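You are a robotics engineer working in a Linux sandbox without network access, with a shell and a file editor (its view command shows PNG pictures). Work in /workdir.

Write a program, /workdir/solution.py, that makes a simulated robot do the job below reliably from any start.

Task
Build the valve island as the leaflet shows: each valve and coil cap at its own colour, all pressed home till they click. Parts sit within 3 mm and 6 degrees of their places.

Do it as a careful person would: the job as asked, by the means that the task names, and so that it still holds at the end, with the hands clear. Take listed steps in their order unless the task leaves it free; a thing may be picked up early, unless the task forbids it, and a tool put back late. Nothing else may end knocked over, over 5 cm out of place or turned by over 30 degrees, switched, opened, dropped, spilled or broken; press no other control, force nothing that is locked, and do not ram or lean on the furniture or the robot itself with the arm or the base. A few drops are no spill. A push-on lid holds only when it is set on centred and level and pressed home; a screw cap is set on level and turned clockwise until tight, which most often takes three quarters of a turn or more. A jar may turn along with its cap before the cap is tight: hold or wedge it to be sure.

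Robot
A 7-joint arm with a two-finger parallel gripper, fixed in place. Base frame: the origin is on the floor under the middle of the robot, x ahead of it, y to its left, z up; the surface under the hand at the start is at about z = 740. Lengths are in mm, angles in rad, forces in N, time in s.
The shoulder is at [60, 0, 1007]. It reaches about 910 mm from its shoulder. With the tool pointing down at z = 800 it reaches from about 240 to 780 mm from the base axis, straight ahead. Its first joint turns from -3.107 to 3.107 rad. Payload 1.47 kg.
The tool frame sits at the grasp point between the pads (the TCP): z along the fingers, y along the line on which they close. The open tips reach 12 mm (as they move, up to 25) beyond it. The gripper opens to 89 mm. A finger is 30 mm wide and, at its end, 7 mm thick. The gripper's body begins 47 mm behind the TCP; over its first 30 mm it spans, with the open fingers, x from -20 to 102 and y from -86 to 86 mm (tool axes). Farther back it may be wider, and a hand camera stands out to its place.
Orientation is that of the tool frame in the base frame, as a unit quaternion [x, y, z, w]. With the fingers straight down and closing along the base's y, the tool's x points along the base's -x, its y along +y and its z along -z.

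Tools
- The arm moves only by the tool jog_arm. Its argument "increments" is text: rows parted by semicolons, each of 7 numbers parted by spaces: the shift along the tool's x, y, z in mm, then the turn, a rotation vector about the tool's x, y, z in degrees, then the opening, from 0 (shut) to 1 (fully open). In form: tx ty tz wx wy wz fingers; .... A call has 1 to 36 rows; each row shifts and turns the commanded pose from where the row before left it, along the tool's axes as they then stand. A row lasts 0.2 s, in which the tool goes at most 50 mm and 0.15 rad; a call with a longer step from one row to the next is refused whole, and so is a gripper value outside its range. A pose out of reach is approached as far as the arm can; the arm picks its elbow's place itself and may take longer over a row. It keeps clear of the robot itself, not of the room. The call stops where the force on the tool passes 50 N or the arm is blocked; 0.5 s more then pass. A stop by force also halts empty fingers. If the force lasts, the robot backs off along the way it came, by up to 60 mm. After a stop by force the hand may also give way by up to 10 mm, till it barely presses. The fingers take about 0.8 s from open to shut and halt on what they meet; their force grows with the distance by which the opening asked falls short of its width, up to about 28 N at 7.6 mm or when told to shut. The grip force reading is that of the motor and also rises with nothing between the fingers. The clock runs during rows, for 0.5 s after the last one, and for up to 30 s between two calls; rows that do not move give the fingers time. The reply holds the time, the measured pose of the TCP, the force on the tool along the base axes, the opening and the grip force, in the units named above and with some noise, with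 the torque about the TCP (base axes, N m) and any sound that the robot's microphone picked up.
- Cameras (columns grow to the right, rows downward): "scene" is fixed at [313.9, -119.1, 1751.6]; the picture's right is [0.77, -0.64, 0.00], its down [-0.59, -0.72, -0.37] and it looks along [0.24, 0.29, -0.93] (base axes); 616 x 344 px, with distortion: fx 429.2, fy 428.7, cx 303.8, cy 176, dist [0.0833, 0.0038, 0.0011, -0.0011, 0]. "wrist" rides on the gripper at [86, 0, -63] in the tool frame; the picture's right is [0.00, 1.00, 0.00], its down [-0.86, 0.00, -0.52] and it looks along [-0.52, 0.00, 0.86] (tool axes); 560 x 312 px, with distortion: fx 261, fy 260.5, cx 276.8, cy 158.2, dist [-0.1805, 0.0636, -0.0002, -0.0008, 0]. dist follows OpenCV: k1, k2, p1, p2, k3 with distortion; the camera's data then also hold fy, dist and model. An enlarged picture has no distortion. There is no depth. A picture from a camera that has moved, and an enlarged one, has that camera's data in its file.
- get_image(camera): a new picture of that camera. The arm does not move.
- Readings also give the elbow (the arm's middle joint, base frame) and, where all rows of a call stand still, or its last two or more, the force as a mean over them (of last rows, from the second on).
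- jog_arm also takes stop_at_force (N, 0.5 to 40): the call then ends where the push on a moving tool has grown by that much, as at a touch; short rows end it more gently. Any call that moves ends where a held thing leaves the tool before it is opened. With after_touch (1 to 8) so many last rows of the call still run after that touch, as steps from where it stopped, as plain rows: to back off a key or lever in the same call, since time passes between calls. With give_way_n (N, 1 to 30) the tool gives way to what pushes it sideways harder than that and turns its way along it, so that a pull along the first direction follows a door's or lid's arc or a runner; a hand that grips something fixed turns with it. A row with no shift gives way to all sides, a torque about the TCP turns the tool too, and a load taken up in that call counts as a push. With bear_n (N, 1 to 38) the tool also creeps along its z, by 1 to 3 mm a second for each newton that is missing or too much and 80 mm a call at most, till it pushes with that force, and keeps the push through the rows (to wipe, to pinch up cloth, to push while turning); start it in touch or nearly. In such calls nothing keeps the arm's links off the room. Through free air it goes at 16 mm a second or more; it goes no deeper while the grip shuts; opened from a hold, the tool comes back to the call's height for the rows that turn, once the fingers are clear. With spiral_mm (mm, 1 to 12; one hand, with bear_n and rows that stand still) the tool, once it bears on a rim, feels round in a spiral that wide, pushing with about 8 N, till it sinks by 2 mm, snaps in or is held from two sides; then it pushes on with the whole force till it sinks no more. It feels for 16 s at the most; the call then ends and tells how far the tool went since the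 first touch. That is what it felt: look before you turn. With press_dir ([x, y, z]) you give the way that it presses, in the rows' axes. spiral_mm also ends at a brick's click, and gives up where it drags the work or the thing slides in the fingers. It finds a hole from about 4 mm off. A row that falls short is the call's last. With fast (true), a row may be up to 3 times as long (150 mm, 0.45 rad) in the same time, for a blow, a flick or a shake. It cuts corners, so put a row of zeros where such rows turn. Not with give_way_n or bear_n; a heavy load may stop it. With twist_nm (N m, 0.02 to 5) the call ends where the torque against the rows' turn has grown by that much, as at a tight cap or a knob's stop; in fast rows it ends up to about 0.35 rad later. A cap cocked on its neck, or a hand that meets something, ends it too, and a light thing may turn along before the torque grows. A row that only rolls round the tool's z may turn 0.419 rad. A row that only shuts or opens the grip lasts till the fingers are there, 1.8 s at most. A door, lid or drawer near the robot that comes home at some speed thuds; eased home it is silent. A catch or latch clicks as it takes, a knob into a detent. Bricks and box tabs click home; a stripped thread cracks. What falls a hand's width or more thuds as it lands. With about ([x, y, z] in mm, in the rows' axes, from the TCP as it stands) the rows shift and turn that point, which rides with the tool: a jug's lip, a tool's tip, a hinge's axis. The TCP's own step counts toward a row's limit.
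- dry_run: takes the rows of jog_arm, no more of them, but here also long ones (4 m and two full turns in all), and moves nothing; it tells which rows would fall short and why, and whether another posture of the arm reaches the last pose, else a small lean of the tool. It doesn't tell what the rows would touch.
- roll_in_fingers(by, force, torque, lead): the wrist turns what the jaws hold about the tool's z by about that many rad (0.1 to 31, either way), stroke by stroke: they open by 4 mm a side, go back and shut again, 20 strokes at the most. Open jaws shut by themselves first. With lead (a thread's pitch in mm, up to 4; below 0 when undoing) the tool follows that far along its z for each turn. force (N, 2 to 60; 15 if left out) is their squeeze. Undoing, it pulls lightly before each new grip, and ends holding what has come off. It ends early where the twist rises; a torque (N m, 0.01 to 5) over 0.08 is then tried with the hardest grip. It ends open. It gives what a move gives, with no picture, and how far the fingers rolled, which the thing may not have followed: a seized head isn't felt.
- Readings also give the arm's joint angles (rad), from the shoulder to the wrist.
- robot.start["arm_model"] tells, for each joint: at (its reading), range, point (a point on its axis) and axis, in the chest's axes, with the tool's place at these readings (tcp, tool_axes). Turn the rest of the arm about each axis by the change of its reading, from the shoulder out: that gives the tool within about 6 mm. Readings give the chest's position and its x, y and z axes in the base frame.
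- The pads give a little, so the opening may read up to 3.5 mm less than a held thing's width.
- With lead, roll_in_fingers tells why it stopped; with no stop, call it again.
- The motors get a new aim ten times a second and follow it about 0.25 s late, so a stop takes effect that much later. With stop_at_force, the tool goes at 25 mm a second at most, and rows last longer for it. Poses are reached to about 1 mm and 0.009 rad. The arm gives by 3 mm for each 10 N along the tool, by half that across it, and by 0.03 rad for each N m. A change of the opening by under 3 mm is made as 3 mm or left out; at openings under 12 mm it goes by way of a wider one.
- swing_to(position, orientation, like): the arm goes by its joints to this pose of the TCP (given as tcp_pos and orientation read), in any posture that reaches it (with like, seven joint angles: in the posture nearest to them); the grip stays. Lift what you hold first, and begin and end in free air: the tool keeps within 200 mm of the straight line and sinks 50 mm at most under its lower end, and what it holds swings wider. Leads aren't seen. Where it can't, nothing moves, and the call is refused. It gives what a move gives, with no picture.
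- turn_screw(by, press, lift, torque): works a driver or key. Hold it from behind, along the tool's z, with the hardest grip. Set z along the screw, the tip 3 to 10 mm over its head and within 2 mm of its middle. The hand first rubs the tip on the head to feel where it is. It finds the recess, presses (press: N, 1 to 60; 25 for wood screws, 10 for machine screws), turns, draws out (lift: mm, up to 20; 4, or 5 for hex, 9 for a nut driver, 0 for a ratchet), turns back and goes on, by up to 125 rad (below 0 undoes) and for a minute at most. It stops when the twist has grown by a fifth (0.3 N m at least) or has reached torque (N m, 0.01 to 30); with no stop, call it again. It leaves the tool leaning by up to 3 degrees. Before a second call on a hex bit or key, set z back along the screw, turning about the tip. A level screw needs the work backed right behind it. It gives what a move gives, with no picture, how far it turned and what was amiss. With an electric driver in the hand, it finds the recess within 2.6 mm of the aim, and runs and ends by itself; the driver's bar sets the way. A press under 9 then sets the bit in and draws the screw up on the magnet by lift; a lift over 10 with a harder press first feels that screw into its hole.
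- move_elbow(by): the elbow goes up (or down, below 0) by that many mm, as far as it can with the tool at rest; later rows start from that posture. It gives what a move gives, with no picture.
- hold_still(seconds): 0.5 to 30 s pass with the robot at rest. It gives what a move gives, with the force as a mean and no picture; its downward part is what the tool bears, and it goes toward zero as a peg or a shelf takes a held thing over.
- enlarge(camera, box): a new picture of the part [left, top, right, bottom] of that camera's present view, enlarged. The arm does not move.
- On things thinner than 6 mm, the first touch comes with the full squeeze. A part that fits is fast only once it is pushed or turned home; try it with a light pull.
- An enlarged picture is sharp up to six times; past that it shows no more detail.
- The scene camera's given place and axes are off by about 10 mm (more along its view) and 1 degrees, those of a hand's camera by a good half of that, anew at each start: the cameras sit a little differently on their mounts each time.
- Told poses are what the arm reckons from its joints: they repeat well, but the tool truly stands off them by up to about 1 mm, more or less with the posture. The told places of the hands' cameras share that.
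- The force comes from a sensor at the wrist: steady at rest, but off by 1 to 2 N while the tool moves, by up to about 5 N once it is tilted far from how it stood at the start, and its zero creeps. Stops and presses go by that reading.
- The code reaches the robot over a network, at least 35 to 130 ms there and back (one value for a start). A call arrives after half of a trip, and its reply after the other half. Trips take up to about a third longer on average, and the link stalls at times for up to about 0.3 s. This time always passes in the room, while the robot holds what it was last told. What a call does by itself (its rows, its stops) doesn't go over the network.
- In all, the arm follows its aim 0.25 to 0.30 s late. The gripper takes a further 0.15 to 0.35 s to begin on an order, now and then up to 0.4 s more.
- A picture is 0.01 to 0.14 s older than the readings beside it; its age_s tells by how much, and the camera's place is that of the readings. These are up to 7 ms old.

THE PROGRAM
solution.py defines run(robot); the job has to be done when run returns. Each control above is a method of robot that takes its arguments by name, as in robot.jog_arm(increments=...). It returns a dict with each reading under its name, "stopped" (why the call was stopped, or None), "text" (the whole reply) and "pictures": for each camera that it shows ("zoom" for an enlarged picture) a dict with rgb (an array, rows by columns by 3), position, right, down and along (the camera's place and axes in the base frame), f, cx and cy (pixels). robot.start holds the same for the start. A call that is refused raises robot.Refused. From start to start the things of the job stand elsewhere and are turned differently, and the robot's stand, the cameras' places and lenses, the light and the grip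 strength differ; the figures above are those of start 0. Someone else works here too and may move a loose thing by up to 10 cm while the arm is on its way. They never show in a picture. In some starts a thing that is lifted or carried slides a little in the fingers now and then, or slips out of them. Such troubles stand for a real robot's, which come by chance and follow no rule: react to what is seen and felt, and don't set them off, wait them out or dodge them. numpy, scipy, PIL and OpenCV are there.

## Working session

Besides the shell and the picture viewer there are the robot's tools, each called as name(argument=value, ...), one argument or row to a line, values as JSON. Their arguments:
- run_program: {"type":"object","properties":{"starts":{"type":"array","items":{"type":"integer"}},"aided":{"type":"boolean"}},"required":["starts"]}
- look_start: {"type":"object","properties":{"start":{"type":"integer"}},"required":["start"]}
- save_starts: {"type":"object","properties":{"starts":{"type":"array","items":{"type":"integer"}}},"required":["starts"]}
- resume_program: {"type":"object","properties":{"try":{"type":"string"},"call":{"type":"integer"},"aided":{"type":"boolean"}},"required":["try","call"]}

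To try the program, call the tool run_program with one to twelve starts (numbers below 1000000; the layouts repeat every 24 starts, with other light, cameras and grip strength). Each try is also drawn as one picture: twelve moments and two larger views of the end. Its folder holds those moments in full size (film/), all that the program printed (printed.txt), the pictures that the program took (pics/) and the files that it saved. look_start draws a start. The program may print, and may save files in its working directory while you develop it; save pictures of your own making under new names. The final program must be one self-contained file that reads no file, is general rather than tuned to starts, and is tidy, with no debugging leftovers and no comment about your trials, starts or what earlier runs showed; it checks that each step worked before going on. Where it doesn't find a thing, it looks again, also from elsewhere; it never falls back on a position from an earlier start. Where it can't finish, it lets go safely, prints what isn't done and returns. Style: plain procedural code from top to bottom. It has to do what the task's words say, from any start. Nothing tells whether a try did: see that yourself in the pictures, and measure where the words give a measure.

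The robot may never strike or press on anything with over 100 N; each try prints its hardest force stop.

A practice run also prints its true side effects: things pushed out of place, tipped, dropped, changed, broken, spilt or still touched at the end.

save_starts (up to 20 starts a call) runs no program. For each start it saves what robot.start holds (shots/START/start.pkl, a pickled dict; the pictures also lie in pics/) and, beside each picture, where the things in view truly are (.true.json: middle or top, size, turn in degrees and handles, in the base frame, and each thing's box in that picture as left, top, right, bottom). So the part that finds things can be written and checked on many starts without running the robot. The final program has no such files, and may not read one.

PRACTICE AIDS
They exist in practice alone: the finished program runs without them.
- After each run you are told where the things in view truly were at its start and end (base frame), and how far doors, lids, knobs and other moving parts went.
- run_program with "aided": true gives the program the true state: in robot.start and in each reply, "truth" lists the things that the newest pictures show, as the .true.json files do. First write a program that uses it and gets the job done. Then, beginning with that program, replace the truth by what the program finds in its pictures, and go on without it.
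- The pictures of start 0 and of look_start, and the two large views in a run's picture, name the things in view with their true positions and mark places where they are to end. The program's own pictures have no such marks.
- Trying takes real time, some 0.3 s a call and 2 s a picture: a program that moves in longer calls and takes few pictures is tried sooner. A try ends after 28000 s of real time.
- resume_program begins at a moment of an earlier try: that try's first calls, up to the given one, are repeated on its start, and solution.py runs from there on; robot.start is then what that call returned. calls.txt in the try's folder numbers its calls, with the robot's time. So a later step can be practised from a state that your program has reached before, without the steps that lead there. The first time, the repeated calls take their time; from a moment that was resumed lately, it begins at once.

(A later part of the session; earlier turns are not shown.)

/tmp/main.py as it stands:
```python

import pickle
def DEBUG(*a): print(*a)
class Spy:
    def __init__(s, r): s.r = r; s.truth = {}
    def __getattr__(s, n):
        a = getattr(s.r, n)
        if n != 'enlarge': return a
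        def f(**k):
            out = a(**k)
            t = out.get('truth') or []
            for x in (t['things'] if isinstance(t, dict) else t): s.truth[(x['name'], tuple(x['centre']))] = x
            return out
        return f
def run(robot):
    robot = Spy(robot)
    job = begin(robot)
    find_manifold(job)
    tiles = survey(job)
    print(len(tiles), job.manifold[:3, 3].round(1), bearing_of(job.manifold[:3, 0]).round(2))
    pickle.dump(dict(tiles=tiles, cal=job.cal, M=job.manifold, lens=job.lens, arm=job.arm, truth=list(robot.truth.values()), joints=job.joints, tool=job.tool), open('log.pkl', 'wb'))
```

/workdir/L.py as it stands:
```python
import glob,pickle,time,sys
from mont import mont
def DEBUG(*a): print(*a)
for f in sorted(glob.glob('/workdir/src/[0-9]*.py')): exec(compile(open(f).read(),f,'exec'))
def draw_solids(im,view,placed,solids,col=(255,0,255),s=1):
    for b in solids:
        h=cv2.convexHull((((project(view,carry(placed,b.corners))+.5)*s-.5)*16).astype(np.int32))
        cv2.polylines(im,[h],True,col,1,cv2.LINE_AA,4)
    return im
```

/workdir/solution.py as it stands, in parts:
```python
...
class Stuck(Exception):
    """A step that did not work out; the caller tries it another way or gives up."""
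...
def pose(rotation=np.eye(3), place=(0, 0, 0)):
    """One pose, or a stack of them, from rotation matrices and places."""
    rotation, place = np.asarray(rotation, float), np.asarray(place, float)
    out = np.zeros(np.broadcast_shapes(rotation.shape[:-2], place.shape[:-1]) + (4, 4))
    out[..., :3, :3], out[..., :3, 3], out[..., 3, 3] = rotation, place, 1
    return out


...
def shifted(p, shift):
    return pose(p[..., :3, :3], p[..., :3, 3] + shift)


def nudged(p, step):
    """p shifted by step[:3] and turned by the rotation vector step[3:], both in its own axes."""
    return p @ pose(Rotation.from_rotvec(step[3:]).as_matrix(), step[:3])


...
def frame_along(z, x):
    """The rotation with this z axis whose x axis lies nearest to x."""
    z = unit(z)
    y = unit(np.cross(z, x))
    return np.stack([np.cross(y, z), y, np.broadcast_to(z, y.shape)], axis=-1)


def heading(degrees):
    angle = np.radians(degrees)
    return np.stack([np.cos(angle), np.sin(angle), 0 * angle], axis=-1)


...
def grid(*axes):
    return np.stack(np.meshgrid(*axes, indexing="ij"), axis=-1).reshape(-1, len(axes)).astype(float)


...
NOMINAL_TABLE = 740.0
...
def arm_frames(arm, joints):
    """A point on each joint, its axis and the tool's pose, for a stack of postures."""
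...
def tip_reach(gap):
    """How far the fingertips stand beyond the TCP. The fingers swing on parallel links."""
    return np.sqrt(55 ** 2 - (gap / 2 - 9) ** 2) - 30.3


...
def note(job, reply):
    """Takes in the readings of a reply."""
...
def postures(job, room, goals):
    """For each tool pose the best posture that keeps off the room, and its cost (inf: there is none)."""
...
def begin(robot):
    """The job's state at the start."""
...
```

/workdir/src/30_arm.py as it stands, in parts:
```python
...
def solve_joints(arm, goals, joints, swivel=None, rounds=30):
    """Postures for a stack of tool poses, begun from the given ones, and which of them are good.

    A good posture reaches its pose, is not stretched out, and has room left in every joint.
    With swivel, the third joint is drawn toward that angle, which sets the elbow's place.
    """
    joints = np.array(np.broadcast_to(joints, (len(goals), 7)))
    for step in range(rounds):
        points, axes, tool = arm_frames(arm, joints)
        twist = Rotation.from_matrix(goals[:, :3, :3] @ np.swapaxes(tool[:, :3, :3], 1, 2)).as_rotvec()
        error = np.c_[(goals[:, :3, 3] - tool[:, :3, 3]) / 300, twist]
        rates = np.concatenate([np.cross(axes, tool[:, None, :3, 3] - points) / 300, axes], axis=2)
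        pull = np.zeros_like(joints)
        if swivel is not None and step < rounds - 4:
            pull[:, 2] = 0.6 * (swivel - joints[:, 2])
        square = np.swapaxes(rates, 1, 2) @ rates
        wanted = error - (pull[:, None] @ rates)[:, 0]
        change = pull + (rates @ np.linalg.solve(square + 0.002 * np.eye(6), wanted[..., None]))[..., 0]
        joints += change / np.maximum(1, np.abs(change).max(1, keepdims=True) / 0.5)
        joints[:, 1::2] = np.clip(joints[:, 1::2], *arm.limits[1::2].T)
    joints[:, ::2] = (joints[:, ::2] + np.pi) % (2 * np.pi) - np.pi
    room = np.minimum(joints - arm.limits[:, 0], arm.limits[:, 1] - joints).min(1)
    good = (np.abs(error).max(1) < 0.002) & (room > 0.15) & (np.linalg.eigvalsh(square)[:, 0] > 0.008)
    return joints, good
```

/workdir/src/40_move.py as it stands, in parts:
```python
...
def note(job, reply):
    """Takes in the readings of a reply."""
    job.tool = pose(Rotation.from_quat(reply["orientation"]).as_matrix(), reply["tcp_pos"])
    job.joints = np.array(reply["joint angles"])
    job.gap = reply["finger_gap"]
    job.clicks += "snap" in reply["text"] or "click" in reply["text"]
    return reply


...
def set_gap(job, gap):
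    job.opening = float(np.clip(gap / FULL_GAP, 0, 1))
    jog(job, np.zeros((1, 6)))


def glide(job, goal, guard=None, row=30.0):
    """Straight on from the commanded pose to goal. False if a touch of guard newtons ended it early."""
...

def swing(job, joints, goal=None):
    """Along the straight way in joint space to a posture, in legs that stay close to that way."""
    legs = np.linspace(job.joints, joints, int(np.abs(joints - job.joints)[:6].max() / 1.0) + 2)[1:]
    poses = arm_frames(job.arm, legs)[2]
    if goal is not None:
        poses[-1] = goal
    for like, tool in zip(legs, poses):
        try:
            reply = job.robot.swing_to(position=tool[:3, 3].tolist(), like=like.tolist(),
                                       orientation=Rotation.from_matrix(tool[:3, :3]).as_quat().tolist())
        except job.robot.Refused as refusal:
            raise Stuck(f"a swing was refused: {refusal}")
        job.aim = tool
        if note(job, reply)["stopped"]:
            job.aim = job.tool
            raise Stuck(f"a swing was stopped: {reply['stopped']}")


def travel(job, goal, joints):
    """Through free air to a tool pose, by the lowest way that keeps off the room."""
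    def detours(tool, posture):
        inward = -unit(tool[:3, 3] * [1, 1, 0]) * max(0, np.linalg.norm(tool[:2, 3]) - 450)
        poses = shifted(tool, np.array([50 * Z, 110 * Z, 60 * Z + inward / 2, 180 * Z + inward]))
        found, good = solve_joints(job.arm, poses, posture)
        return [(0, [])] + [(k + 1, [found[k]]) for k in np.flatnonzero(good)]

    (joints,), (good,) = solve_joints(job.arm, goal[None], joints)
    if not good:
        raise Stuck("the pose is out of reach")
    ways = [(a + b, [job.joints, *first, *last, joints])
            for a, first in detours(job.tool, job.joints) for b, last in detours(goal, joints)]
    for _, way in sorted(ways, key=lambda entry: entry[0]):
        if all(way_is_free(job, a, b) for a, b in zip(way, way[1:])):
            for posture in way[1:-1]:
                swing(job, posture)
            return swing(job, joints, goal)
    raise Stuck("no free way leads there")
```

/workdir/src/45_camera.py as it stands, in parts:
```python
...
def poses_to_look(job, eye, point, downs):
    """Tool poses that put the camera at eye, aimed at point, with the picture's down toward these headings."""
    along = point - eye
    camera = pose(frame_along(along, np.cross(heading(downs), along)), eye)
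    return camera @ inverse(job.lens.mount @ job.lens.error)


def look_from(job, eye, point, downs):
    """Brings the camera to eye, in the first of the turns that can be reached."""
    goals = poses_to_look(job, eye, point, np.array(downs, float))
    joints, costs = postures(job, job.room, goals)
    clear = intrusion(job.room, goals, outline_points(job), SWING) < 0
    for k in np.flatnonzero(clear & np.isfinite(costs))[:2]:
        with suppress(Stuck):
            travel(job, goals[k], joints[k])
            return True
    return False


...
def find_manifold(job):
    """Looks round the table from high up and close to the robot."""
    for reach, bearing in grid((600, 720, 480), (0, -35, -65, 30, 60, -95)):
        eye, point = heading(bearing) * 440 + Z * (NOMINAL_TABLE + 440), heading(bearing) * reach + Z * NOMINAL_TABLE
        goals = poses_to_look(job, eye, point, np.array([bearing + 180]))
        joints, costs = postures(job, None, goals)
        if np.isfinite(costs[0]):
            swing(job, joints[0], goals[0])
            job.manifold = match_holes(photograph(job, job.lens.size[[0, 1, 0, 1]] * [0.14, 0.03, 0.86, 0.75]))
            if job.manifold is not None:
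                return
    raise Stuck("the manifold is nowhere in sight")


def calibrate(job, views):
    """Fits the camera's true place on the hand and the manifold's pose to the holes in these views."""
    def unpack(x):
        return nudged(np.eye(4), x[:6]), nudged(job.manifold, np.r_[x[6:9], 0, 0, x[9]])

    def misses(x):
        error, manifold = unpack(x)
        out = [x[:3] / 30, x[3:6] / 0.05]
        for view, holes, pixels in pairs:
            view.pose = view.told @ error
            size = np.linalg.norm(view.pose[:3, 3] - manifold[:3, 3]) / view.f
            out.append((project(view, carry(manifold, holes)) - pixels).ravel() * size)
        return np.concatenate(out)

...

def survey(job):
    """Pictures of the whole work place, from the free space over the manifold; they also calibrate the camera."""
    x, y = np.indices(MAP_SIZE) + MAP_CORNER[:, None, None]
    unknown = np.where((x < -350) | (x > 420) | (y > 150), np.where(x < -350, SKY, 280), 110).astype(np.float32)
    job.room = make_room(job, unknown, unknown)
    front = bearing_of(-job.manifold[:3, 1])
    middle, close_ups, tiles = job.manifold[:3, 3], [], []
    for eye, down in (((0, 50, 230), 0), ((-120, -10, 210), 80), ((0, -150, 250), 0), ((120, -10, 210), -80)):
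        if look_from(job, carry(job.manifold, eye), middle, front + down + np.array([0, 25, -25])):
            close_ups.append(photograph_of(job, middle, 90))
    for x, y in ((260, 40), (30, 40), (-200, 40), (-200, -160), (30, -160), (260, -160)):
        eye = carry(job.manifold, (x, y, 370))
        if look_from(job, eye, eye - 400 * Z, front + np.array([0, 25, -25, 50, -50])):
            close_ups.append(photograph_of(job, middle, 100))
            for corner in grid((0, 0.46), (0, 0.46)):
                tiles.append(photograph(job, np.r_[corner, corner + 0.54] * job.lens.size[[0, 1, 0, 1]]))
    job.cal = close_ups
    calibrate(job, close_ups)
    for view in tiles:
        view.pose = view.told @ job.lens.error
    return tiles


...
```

View /workdir/v/a.png

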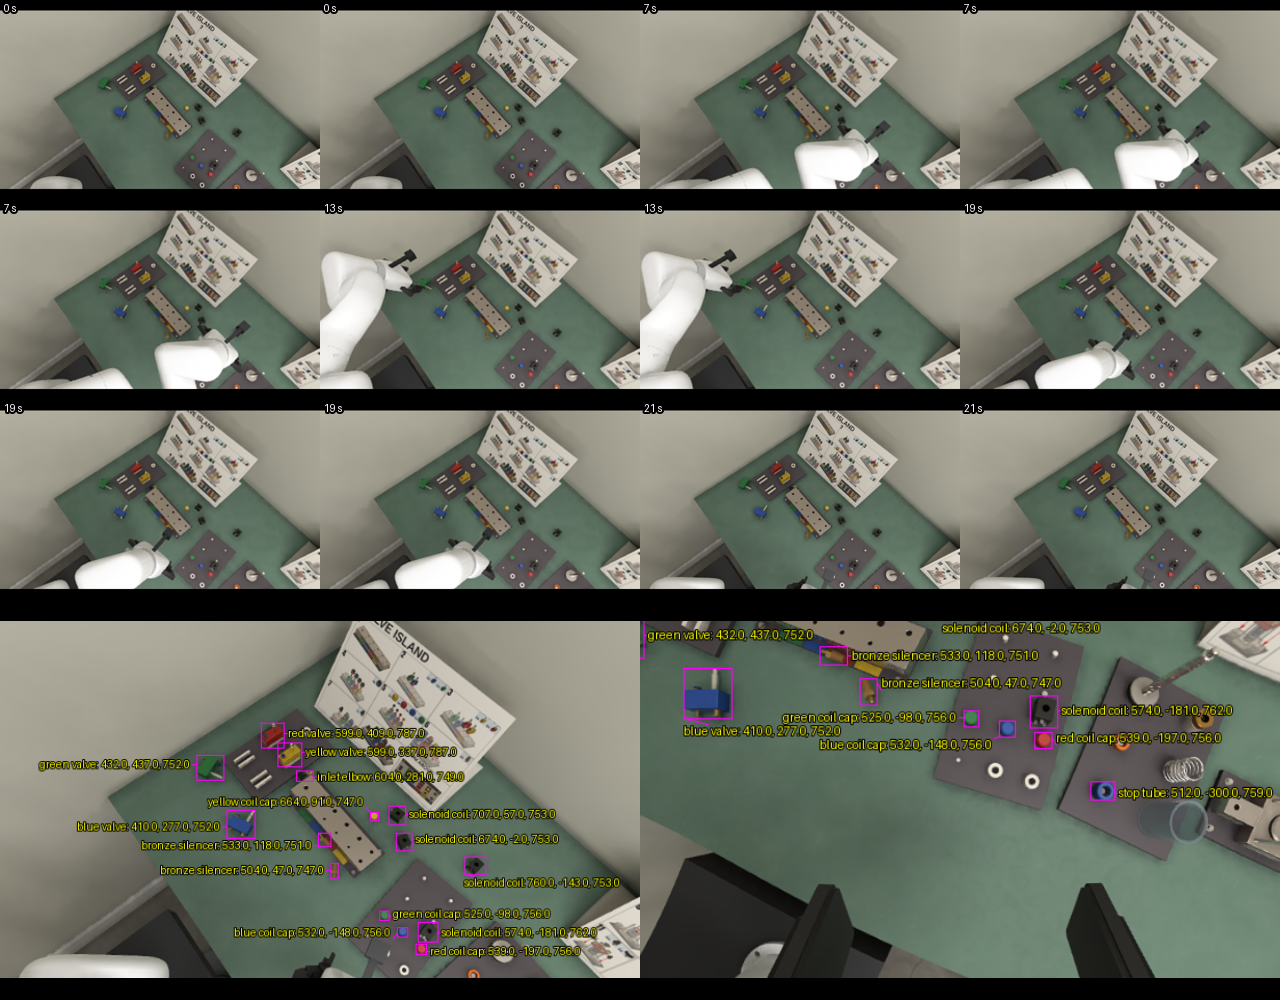

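```bash
cd /workdir && cat > /tmp/exp.py <<'E'

def DEBUG(*a): print(*a)
def run(robot):
    np.set_printoptions(precision=2,suppress=True,linewidth=150)
    job = begin(robot)
    def sw(j):
        j = np.array(j, float); t = arm_frames(job.arm, j[None])[2][0]; a = job.joints; c = job.__dict__.get('c', 0)
        try:
            r = note(job, robot.swing_to(position=t[:3, 3].tolist(), like=j.tolist(), orientation=Rotation.from_matrix(t[:3, :3]).as_quat().tolist()))
            print('ok ', j, 'd', np.abs(job.joints - j).max().round(2), 'dq', np.abs(a-j).max().round(1), 't', round(r['clock']-c,1)); job.c = r['clock']
        except robot.Refused as e: print('REF', j, t[:3,3].round(0), str(e)[:30])
    q = job.joints.copy(); g = np.array([0,-0.97,0,2.9,0,0.32,0])
    for s in (0.1, 0.25, 0.4, 0.5, 0.75, 1): sw(q + s * (g - q))
    sw([0,-0.3,0,2,0,1.2,0])
    n = 0
    while n < 24:
        r = job.random
        R = Rotation.from_rotvec(heading(r.uniform(0,360)) * r.uniform(0,1.1)).as_matrix() @ frame_along(-Z, heading(r.uniform(0,360)))
        T = pose(R, heading(r.uniform(-50,0)) * r.uniform(380,560) + Z * 900)
        j, c = postures(job, None, T[None])
        if np.isfinite(c[0]):
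            path = arm_frames(job.arm, np.linspace(job.joints, j[0], 20))[2][:, :3, 3]
            if path[:,2].min() < 870: continue
            print(np.linalg.norm(path - np.linspace(path[0], path[-1], 20), axis=1).max().round(), end=' ')
            sw(j[0]); n += 1
E
cat src/[0-9]*.py /tmp/exp.py > solution.py
```

```text
(no output)
```

run_program(
  starts=[1],
  aided=true,
)

```text
start 1: the program ran to its end; ended at 64 s after 31 calls; force stops 0; side effects: none; picture: runs/020_start1/film.png
truly, at the start (base frame, mm): solenoid coil middle [577.0, -407.0, 762.0], turned 4.0 degrees; solenoid coil middle [505.0, -441.0, 762.0], turned -12.0 degrees; solenoid coil middle [582.0, -508.0, 752.0], turned 114.0 degrees; solenoid coil middle [511.0, -524.0, 762.0], turned -123.0 degrees; green valve middle [827.0, 58.0, 763.0], turned 42.0 degrees; green coil cap middle [463.0, -343.0, 756.0], turned -140.0 degrees; blue valve middle [699.0, -81.0, 752.0], turned -94.0 degrees; blue coil cap middle [465.0, -396.0, 756.0], turned -96.0 degrees; red valve middle [884.0, -41.0, 787.0], turned -127.0 degrees; red coil cap middle [428.0, -429.0, 756.0], turned 156.0 degrees; yellow valve middle [828.0, -137.0, 762.0], turned -127.0 degrees; yellow coil cap middle [474.0, -268.0, 749.0], turned -31.0 degrees; bronze silencer middle [502.0, -229.0, 747.0], turned -120.0 degrees; bronze silencer middle [331.0, -402.0, 747.0], turned -125.0 degrees; inlet elbow middle [531.0, -144.0, 749.0], turned 141.0 degrees; coil board middle [482.0, -403.0, 750.0], turned -137.0 degrees
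truly, at the end (base frame, mm): solenoid coil middle [577.0, -407.0, 762.0], turned 4.0 degrees; solenoid coil middle [505.0, -441.0, 762.0], turned -12.0 degrees; solenoid coil middle [582.0, -508.0, 752.0], turned 114.0 degrees; solenoid coil middle [511.0, -524.0, 762.0], turned -123.0 degrees; green valve middle [827.0, 58.0, 763.0], turned 42.0 degrees; green coil cap middle [463.0, -343.0, 756.0], turned -140.0 degrees; blue valve middle [699.0, -81.0, 752.0], turned -94.0 degrees; blue coil cap middle [465.0, -396.0, 756.0], turned -96.0 degrees; red valve middle [884.0, -41.0, 787.0], turned -127.0 degrees; red coil cap middle [428.0, -429.0, 756.0], turned 156.0 degrees; yellow valve middle [828.0, -137.0, 762.0], turned -127.0 degrees; yellow coil cap middle [474.0, -268.0, 749.0], turned -31.0 degrees; bronze silencer middle [502.0, -229.0, 747.0], turned -120.0 degrees; bronze silencer middle [331.0, -402.0, 747.0], turned -125.0 degrees; inlet elbow middle [531.0, -144.0, 749.0], turned 141.0 degrees; coil board middle [482.0, -403.0, 750.0], turned -137.0 degrees
ok  [-1.53 -0.89  1.01  2.21  0.69  1.39  2.07] d 0.0 dq 0.2 t 1.2
ok  [-1.28 -0.9   0.84  2.33  0.58  1.21  1.73] d 0.03 dq 0.3 t 1.2
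REF [-1.02 -0.91  0.67  2.44  0.46  1.03  1.38] [ 428.  -83. 1077.] it found no way there; nothing
REF [-0.85 -0.92  0.56  2.52  0.38  0.91  1.15] [ 425.  -82. 1088.] it found no way there; nothing
REF [-0.43 -0.95  0.28  2.71  0.19  0.62  0.58] [ 428.  -61. 1094.] it found no way there; nothing
ok  [ 0.   -0.97  0.    2.9   0.    0.32  0.  ] d 0.01 dq 1.7 t 2.9
ok  [ 0.  -0.3  0.   2.   0.   1.2  0. ] d 0.01 dq 0.9 t 1.8
71.0 ok  [-0.97 -0.01 -0.    2.36  0.15  0.51 -1.35] d 0.13 dq 1.3 t 2.3
22.0 ok  [-0.71  0.24 -0.    2.03  0.74  1.13  0.57] d 0.05 dq 1.9 t 3.1
12.0 ok  [-0.94  0.09 -0.    2.14  0.    0.91 -0.05] d 0.06 dq 0.8 t 1.8
20.0 ok  [-0.61  0.67  0.    1.41 -0.13  2.    2.27] d 0.05 dq 2.3 t 3.3
15.0 ok  [-0.4   0.02 -0.    2.21  0.14  0.99  1.59] d 0.04 dq 1.0 t 2.0
37.0 ok  [ 0.07  0.57 -0.    1.69 -0.69  1.78  0.38] d 0.01 dq 1.2 t 2.1
9.0 ok  [ 0.04  0.2  -0.    1.98 -0.17  1.47  0.8 ] d 0.02 dq 0.5 t 1.4
29.0 ok  [-0.62 -0.31  0.    2.67 -0.36  0.5   2.23] d 0.02 dq 1.4 t 2.4
13.0 ok  [-0.98  0.19 -0.    2.    0.28  1.04  1.23] d 0.04 dq 1.0 t 1.9
5.0 ok  [-1.04 -0.18 -0.    2.47  0.35  0.8  -0.5 ] d 0.09 dq 1.7 t 2.8
18.0 ok  [-0.74  0.07 -0.    2.14 -0.06  1.42  0.56] d 0.08 dq 1.0 t 1.9
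11.0 ok  [-0.32 -0.17  0.    2.43 -0.26  0.96 -0.73] d 0.03 dq 1.3 t 2.3
3.0 ok  [-0.66 -0.47 -0.    2.76  0.06  0.64 -0.34] d 0.01 dq 0.4 t 1.2
43.0 ok  [ 0.27 -0.23  0.    2.73 -1.62  0.82 -1.16] d 0.02 dq 1.7 t 2.9
47.0 ok  [ 0.23  0.19  0.    2.06 -0.51  1.4   0.48] d 0.01 dq 1.6 t 2.6
30.0 ok  [-0.17  0.07  0.    2.18  0.21  0.9  -0.13] d 0.1 dq 0.7 t 1.6
9.0 ok  [ 0.05 -0.22  0.    2.48 -0.31  0.95  1.49] d 0.01 dq 1.6 t 2.6
47.0 ok  [-0.92 -0.1   0.    2.52 -0.61  0.32  0.06] d 0.03 dq 1.4 t 2.4
22.0 ok  [-0.95  0.09 -0.    2.15  0.    0.88  0.81] d 0.07 dq 0.7 t 1.7
27.0 ok  [-0.24  0.    0.    2.24 -0.36  1.25  0.15] d 0.26 dq 0.7 t 1.5
10.0 ok  [-0.58  0.48 -0.    1.74 -0.45  1.8  -1.9 ] d 0.0 dq 2.0 t 3.1
62.0 ok  [-0.36 -0.44  0.    2.82 -0.98  0.44  1.67] d 0.02 dq 3.6 t 4.8
48.0 ok  [ 0.3   0.32  0.    1.96 -0.55  1.61  2.84] d 0.01 dq 1.2 t 2.3
87.0 ok  [-0.89 -0.32  0.    2.76 -1.2   0.23  1.19] d 0.02 dq 1.7 t 2.6
```

```bash
cd /workdir && python3 - <<'E'
import re
def sub(f,a,b):
    s=open(f).read(); assert a in s,(f,a); open(f,'w').write(s.replace(a,b))
sub('src/30_arm.py','''    good = (np.abs(error).max(1) < 0.002) & (room > 0.15) & (np.linalg.eigvalsh(square)[:, 0] > 0.008)
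    return joints, good''','''    good = (np.abs(error).max(1) < 0.002) & (room > 0.15) & (np.linalg.eigvalsh(square)[:, 0] > 0.008)
    return joints, good & (joints[:, 1] > -0.7)''')
sub('src/30_arm.py','''is not stretched out, and has room left in every joint.''','''is neither stretched out nor leaning back, and has room in every joint.''')
s=open('src/40_move.py').read()
a=s.index('def swing('); b=s.index('def travel(')
s=s[:a]+'''def swing(job, joints, goal=None):
    """Along the straight way in joint space to a posture; in halves where the tool would stray far."""
    way = arm_frames(job.arm, np.linspace(job.joints, joints, 15))[2]
    places, goal = way[:, :3, 3], way[-1] if goal is None else goal
    stray = np.linalg.norm(places - np.linspace(places[0], places[-1], 15), axis=1).max()
    if stray > 130 or places[:, 2].min() < min(places[0, 2], places[-1, 2]) - 30:
        swing(job, (job.joints + joints) / 2)
    try:
        reply = job.robot.swing_to(position=goal[:3, 3].tolist(), like=joints.tolist(),
                                   orientation=Rotation.from_matrix(goal[:3, :3]).as_quat().tolist())
    except job.robot.Refused as refusal:
        raise Stuck(f"a swing was refused: {refusal}")
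    job.aim = goal
    if note(job, reply)["stopped"]:
        job.aim = job.tool
        raise Stuck(f"a swing was stopped: {reply['stopped']}")


'''+s[b:]
open('src/40_move.py','w').write(s)
sub('src/45_camera.py','grid((600, 720, 480), (0, -35, -65, 30, 60, -95))','grid((560, 640, 440), (0, -35, -65, 30, 60, -95))')
sub('src/45_camera.py','heading(bearing) * 440 + Z * (NOMINAL_TABLE + 440)','heading(bearing) * 495 + Z * (NOMINAL_TABLE + 440)')
sub('src/45_camera.py','''        if np.isfinite(costs[0]):
            swing(job, joints[0], goals[0])
''','''        with suppress(Stuck):
            if np.isinf(costs[0]):
                continue
            swing(job, joints[0], goals[0])
''')
sub('src/45_camera.py','280), 110)','280), 60)')
E
cat > t1.py <<'E'
from L import *
np.set_printoptions(precision=2,suppress=True,linewidth=150)
s=pickle.load(open('shots/1/start.pkl','rb')); job=begin(Bag(start=s))
for r in (560,640,440):
  b=0;eye, point = heading(b) * 495 + Z * (NOMINAL_TABLE + 440), heading(b) * r + Z * NOMINAL_TABLE
  goals = poses_to_look(job, eye, point, np.array([b+180]))
  print(goals[0][:3,3], postures(job,None,goals))
E
python3 t1.py; cat src/[0-9]*.py /tmp/main.py > solution.py
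```

```text
[ 469.4    -0.24 1075.65] (array([[ 0.83, -0.94, -0.66,  2.57, -0.94,  0.84,  0.68]]), array([inf]))
[ 487.6    -0.24 1072.81] (array([[ 0.7 , -0.87, -0.67,  2.65, -1.12,  0.54,  0.8 ]]), array([inf]))
[ 442.4    -0.24 1086.32] (array([[-0.  , -0.66, -0.  ,  2.42,  0.  ,  0.96, -0.  ]]), array([0.]))
```

run_program(
  starts=[1,3],
  aided=true,
)

```text
start 1: the program ran to its end; ended at 32 s after 46 calls; force stops 0; side effects: none; picture: runs/021_start1/film.png
truly, at the start (base frame, mm): solenoid coil middle [577.0, -407.0, 762.0], turned 4.0 degrees; solenoid coil middle [505.0, -441.0, 762.0], turned -12.0 degrees; solenoid coil middle [582.0, -508.0, 752.0], turned 114.0 degrees; solenoid coil middle [511.0, -524.0, 762.0], turned -123.0 degrees; green valve middle [827.0, 58.0, 763.0], turned 42.0 degrees; green coil cap middle [463.0, -343.0, 756.0], turned -140.0 degrees; blue valve middle [699.0, -81.0, 752.0], turned -94.0 degrees; blue coil cap middle [465.0, -396.0, 756.0], turned -96.0 degrees; red valve middle [884.0, -41.0, 787.0], turned -127.0 degrees; red coil cap middle [428.0, -429.0, 756.0], turned 156.0 degrees; yellow valve middle [828.0, -137.0, 762.0], turned -127.0 degrees; yellow coil cap middle [474.0, -268.0, 749.0], turned -31.0 degrees; bronze silencer middle [502.0, -229.0, 747.0], turned -120.0 degrees; bronze silencer middle [331.0, -402.0, 747.0], turned -125.0 degrees; inlet elbow middle [531.0, -144.0, 749.0], turned 141.0 degrees; coil board middle [482.0, -403.0, 750.0], turned -137.0 degrees
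truly, at the end (base frame, mm): solenoid coil middle [577.0, -407.0, 762.0], turned 4.0 degrees; solenoid coil middle [505.0, -441.0, 762.0], turned -12.0 degrees; solenoid coil middle [582.0, -508.0, 752.0], turned 114.0 degrees; solenoid coil middle [511.0, -524.0, 762.0], turned -123.0 degrees; green valve middle [827.0, 58.0, 763.0], turned 42.0 degrees; green coil cap middle [463.0, -343.0, 756.0], turned -140.0 degrees; blue valve middle [699.0, -81.0, 752.0], turned -94.0 degrees; blue coil cap middle [465.0, -396.0, 756.0], turned -96.0 degrees; red valve middle [884.0, -41.0, 787.0], turned -127.0 degrees; red coil cap middle [428.0, -429.0, 756.0], turned 156.0 degrees; yellow valve middle [828.0, -137.0, 762.0], turned -127.0 degrees; yellow coil cap middle [474.0, -268.0, 749.0], turned -31.0 degrees; bronze silencer middle [502.0, -229.0, 747.0], turned -120.0 degrees; bronze silencer middle [331.0, -402.0, 747.0], turned -125.0 degrees; inlet elbow middle [531.0, -144.0, 749.0], turned 141.0 degrees; stop tube middle [291.0, -504.0, 759.0], turned -135.0 degrees
cal [1.7671, -4.8194, -9.9236, -0.0046, -0.0086, 0.0076, -6.857, 5.6461, -1.5994, -0.0092] [11, 10, 11, 9, 11, 11, 11, 11, 11, 6] 0.285
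24 [ 642.2 -245.5  770.4] -134.97

start 3: the program ran to its end; ended at 41 s after 52 calls; force stops 0; side effects: none; picture: runs/021_start3/film.png
truly, at the start (base frame, mm): solenoid coil middle [617.0, -19.0, 762.0], turned -90.0 degrees; solenoid coil middle [630.0, -62.0, 762.0], turned -112.0 degrees; solenoid coil middle [679.0, -19.0, 762.0], turned -90.0 degrees; solenoid coil middle [647.0, -150.0, 757.0], turned 72.0 degrees; green valve middle [457.0, 465.0, 764.0], turned 107.0 degrees; green coil cap middle [456.0, 101.0, 747.0], turned 31.0 degrees; blue valve middle [494.0, 297.0, 752.0], turned 27.0 degrees; blue coil cap middle [532.0, -90.0, 756.0], turned -72.0 degrees; red valve middle [581.0, 505.0, 763.0], turned 106.0 degrees; red coil cap middle [516.0, -163.0, 747.0], turned 4.0 degrees; yellow valve middle [584.0, 407.0, 787.0], turned -73.0 degrees; yellow coil cap middle [348.0, 20.0, 747.0], turned -128.0 degrees; bronze silencer middle [716.0, 62.0, 747.0], turned -151.0 degrees; bronze silencer middle [506.0, 133.0, 747.0], turned 178.0 degrees; inlet elbow middle [522.0, 492.0, 758.0], turned 3.0 degrees; clear barrel middle [512.0, -343.0, 784.0], turned -90.0 degrees
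truly, at the end (base frame, mm): solenoid coil middle [617.0, -19.0, 762.0], turned -90.0 degrees; solenoid coil middle [630.0, -62.0, 762.0], turned -112.0 degrees; solenoid coil middle [679.0, -19.0, 762.0], turned -90.0 degrees; solenoid coil middle [647.0, -150.0, 757.0], turned 72.0 degrees; green valve middle [457.0, 465.0, 764.0], turned 107.0 degrees; green coil cap middle [456.0, 101.0, 747.0], turned 31.0 degrees; blue valve middle [494.0, 297.0, 752.0], turned 27.0 degrees; blue coil cap middle [532.0, -90.0, 756.0], turned -72.0 degrees; red valve middle [581.0, 505.0, 763.0], turned 106.0 degrees; red coil cap middle [516.0, -163.0, 747.0], turned 4.0 degrees; yellow valve middle [584.0, 407.0, 787.0], turned -73.0 degrees; yellow coil cap middle [348.0, 20.0, 747.0], turned -128.0 degrees; bronze silencer middle [716.0, 62.0, 747.0], turned -151.0 degrees; bronze silencer middle [506.0, 133.0, 747.0], turned 178.0 degrees; inlet elbow middle [522.0, 492.0, 758.0], turned 3.0 degrees; stop tube middle [512.0, -250.0, 759.0], turned -90.0 degrees
cal [0.6818, -7.8529, 7.7974, 0.0053, -0.0003, -0.0011, -5.3357, 7.9459, -0.974, 0.0011] [11, 10, 11, 9, 11, 11, 11, 11, 11] 0.132
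24 [576.6 180.9 771. ] -90.03
```

```bash
cd /workdir && cat > sub.py <<'E'
def sub(f,a,b):
    f='/workdir/src/'+f
    s=open(f).read(); assert s.count(a)==1,(f,s.count(a),a); open(f,'w').write(s.replace(a,b))
def between(f,a,b,new):
    f='/workdir/src/'+f
    s=open(f).read(); i=s.index(a); j=s.index(b,i+1) if b else len(s); open(f,'w').write(s[:i]+new+s[j:])
E
python3 - <<'E'
from sub import *
sub('45_camera.py','heading(bearing) * 495 + Z * (NOMINAL_TABLE + 440)','heading(bearing) * 520 + Z * (NOMINAL_TABLE + 390)')
sub('45_camera.py','(560, 640, 440)','(570, 660, 440)')
sub('45_camera.py','[0.14, 0.03, 0.86, 0.75]','[0.12, 0, 0.88, 0.76]')
sub('45_camera.py','''def survey(job):''','''def feel_height(job):
    """The height at which the shut fingertips meet the manifold's top, or None."""
    set_gap(job, 0)
    goals = job.manifold @ pose(frame_along(-Z, heading(np.array([90, 45, 135]))), Z * (tip_reach(0) + 90))
    joints, costs = postures(job, job.room, goals)
    travel(job, goals[costs.argmin()], joints[costs.argmin()])
    above = job.aim
    touched = glide(job, shifted(above, -80 * Z), guard=5) and not glide(job, shifted(above, -98 * Z), guard=2, row=1.5)
    height = job.tool[2, 3] - tip_reach(0)
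    DEBUG('touch', touched, height, job.manifold[2, 3], job.reply['contact_force'])
    glide(job, above)
    return height if touched and abs(height - job.manifold[2, 3]) < 4 else None


def survey(job):''')
sub('45_camera.py','''    job.cal = close_ups
    calibrate(job, close_ups)
''','''    job.cal = close_ups
    calibrate(job, close_ups, None)
    calibrate(job, close_ups, feel_height(job))
''')
sub('45_camera.py','def calibrate(job, views):','def calibrate(job, views, height):')
sub('45_camera.py','''        return nudged(np.eye(4), x[:6]), nudged(job''','''        return nudged(job.lens.error, x[:6]), nudged(job''')
sub('45_camera.py','''x[3:6] / 0.05]''','''x[3:6] / 0.05, [0 if height is None else 5 * (manifold[2, 3] - height)]]''')
sub('40_move.py','''    job.gap = reply["finger_gap"]
''','''    job.gap, job.reply = reply["finger_gap"], reply
''')
E
sed -i 's/for r in (560,640,440)/for r in (570,660,440)/; s/\* 495 + Z \* (NOMINAL_TABLE + 440)/* 520 + Z * (NOMINAL_TABLE + 390)/' t1.py; python3 t1.py; sed -i "s/^def DEBUG(\*a): print(\*a)/def DEBUG(*a): print(*[np.round(x,1) if isinstance(x,float) else x for x in a]) if a[0]!='cal' else None/" /tmp/main.py; cat src/[0-9]*.py /tmp/main.py > solution.py
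```

```text
[ 492.41   -0.24 1026.16] (array([[-0.  , -0.57, -0.  ,  2.68,  0.  ,  0.36, -0.  ]]), array([0.]))
[ 515.42   -0.24 1022.66] (array([[ 0.  , -0.49, -0.  ,  2.79,  0.  , -0.05, -0.01]]), array([0.]))
[ 460.26   -0.24 1040.7 ] (array([[-0.  , -0.53, -0.  ,  2.43,  0.  ,  0.9 , -0.  ]]), array([0.]))
```

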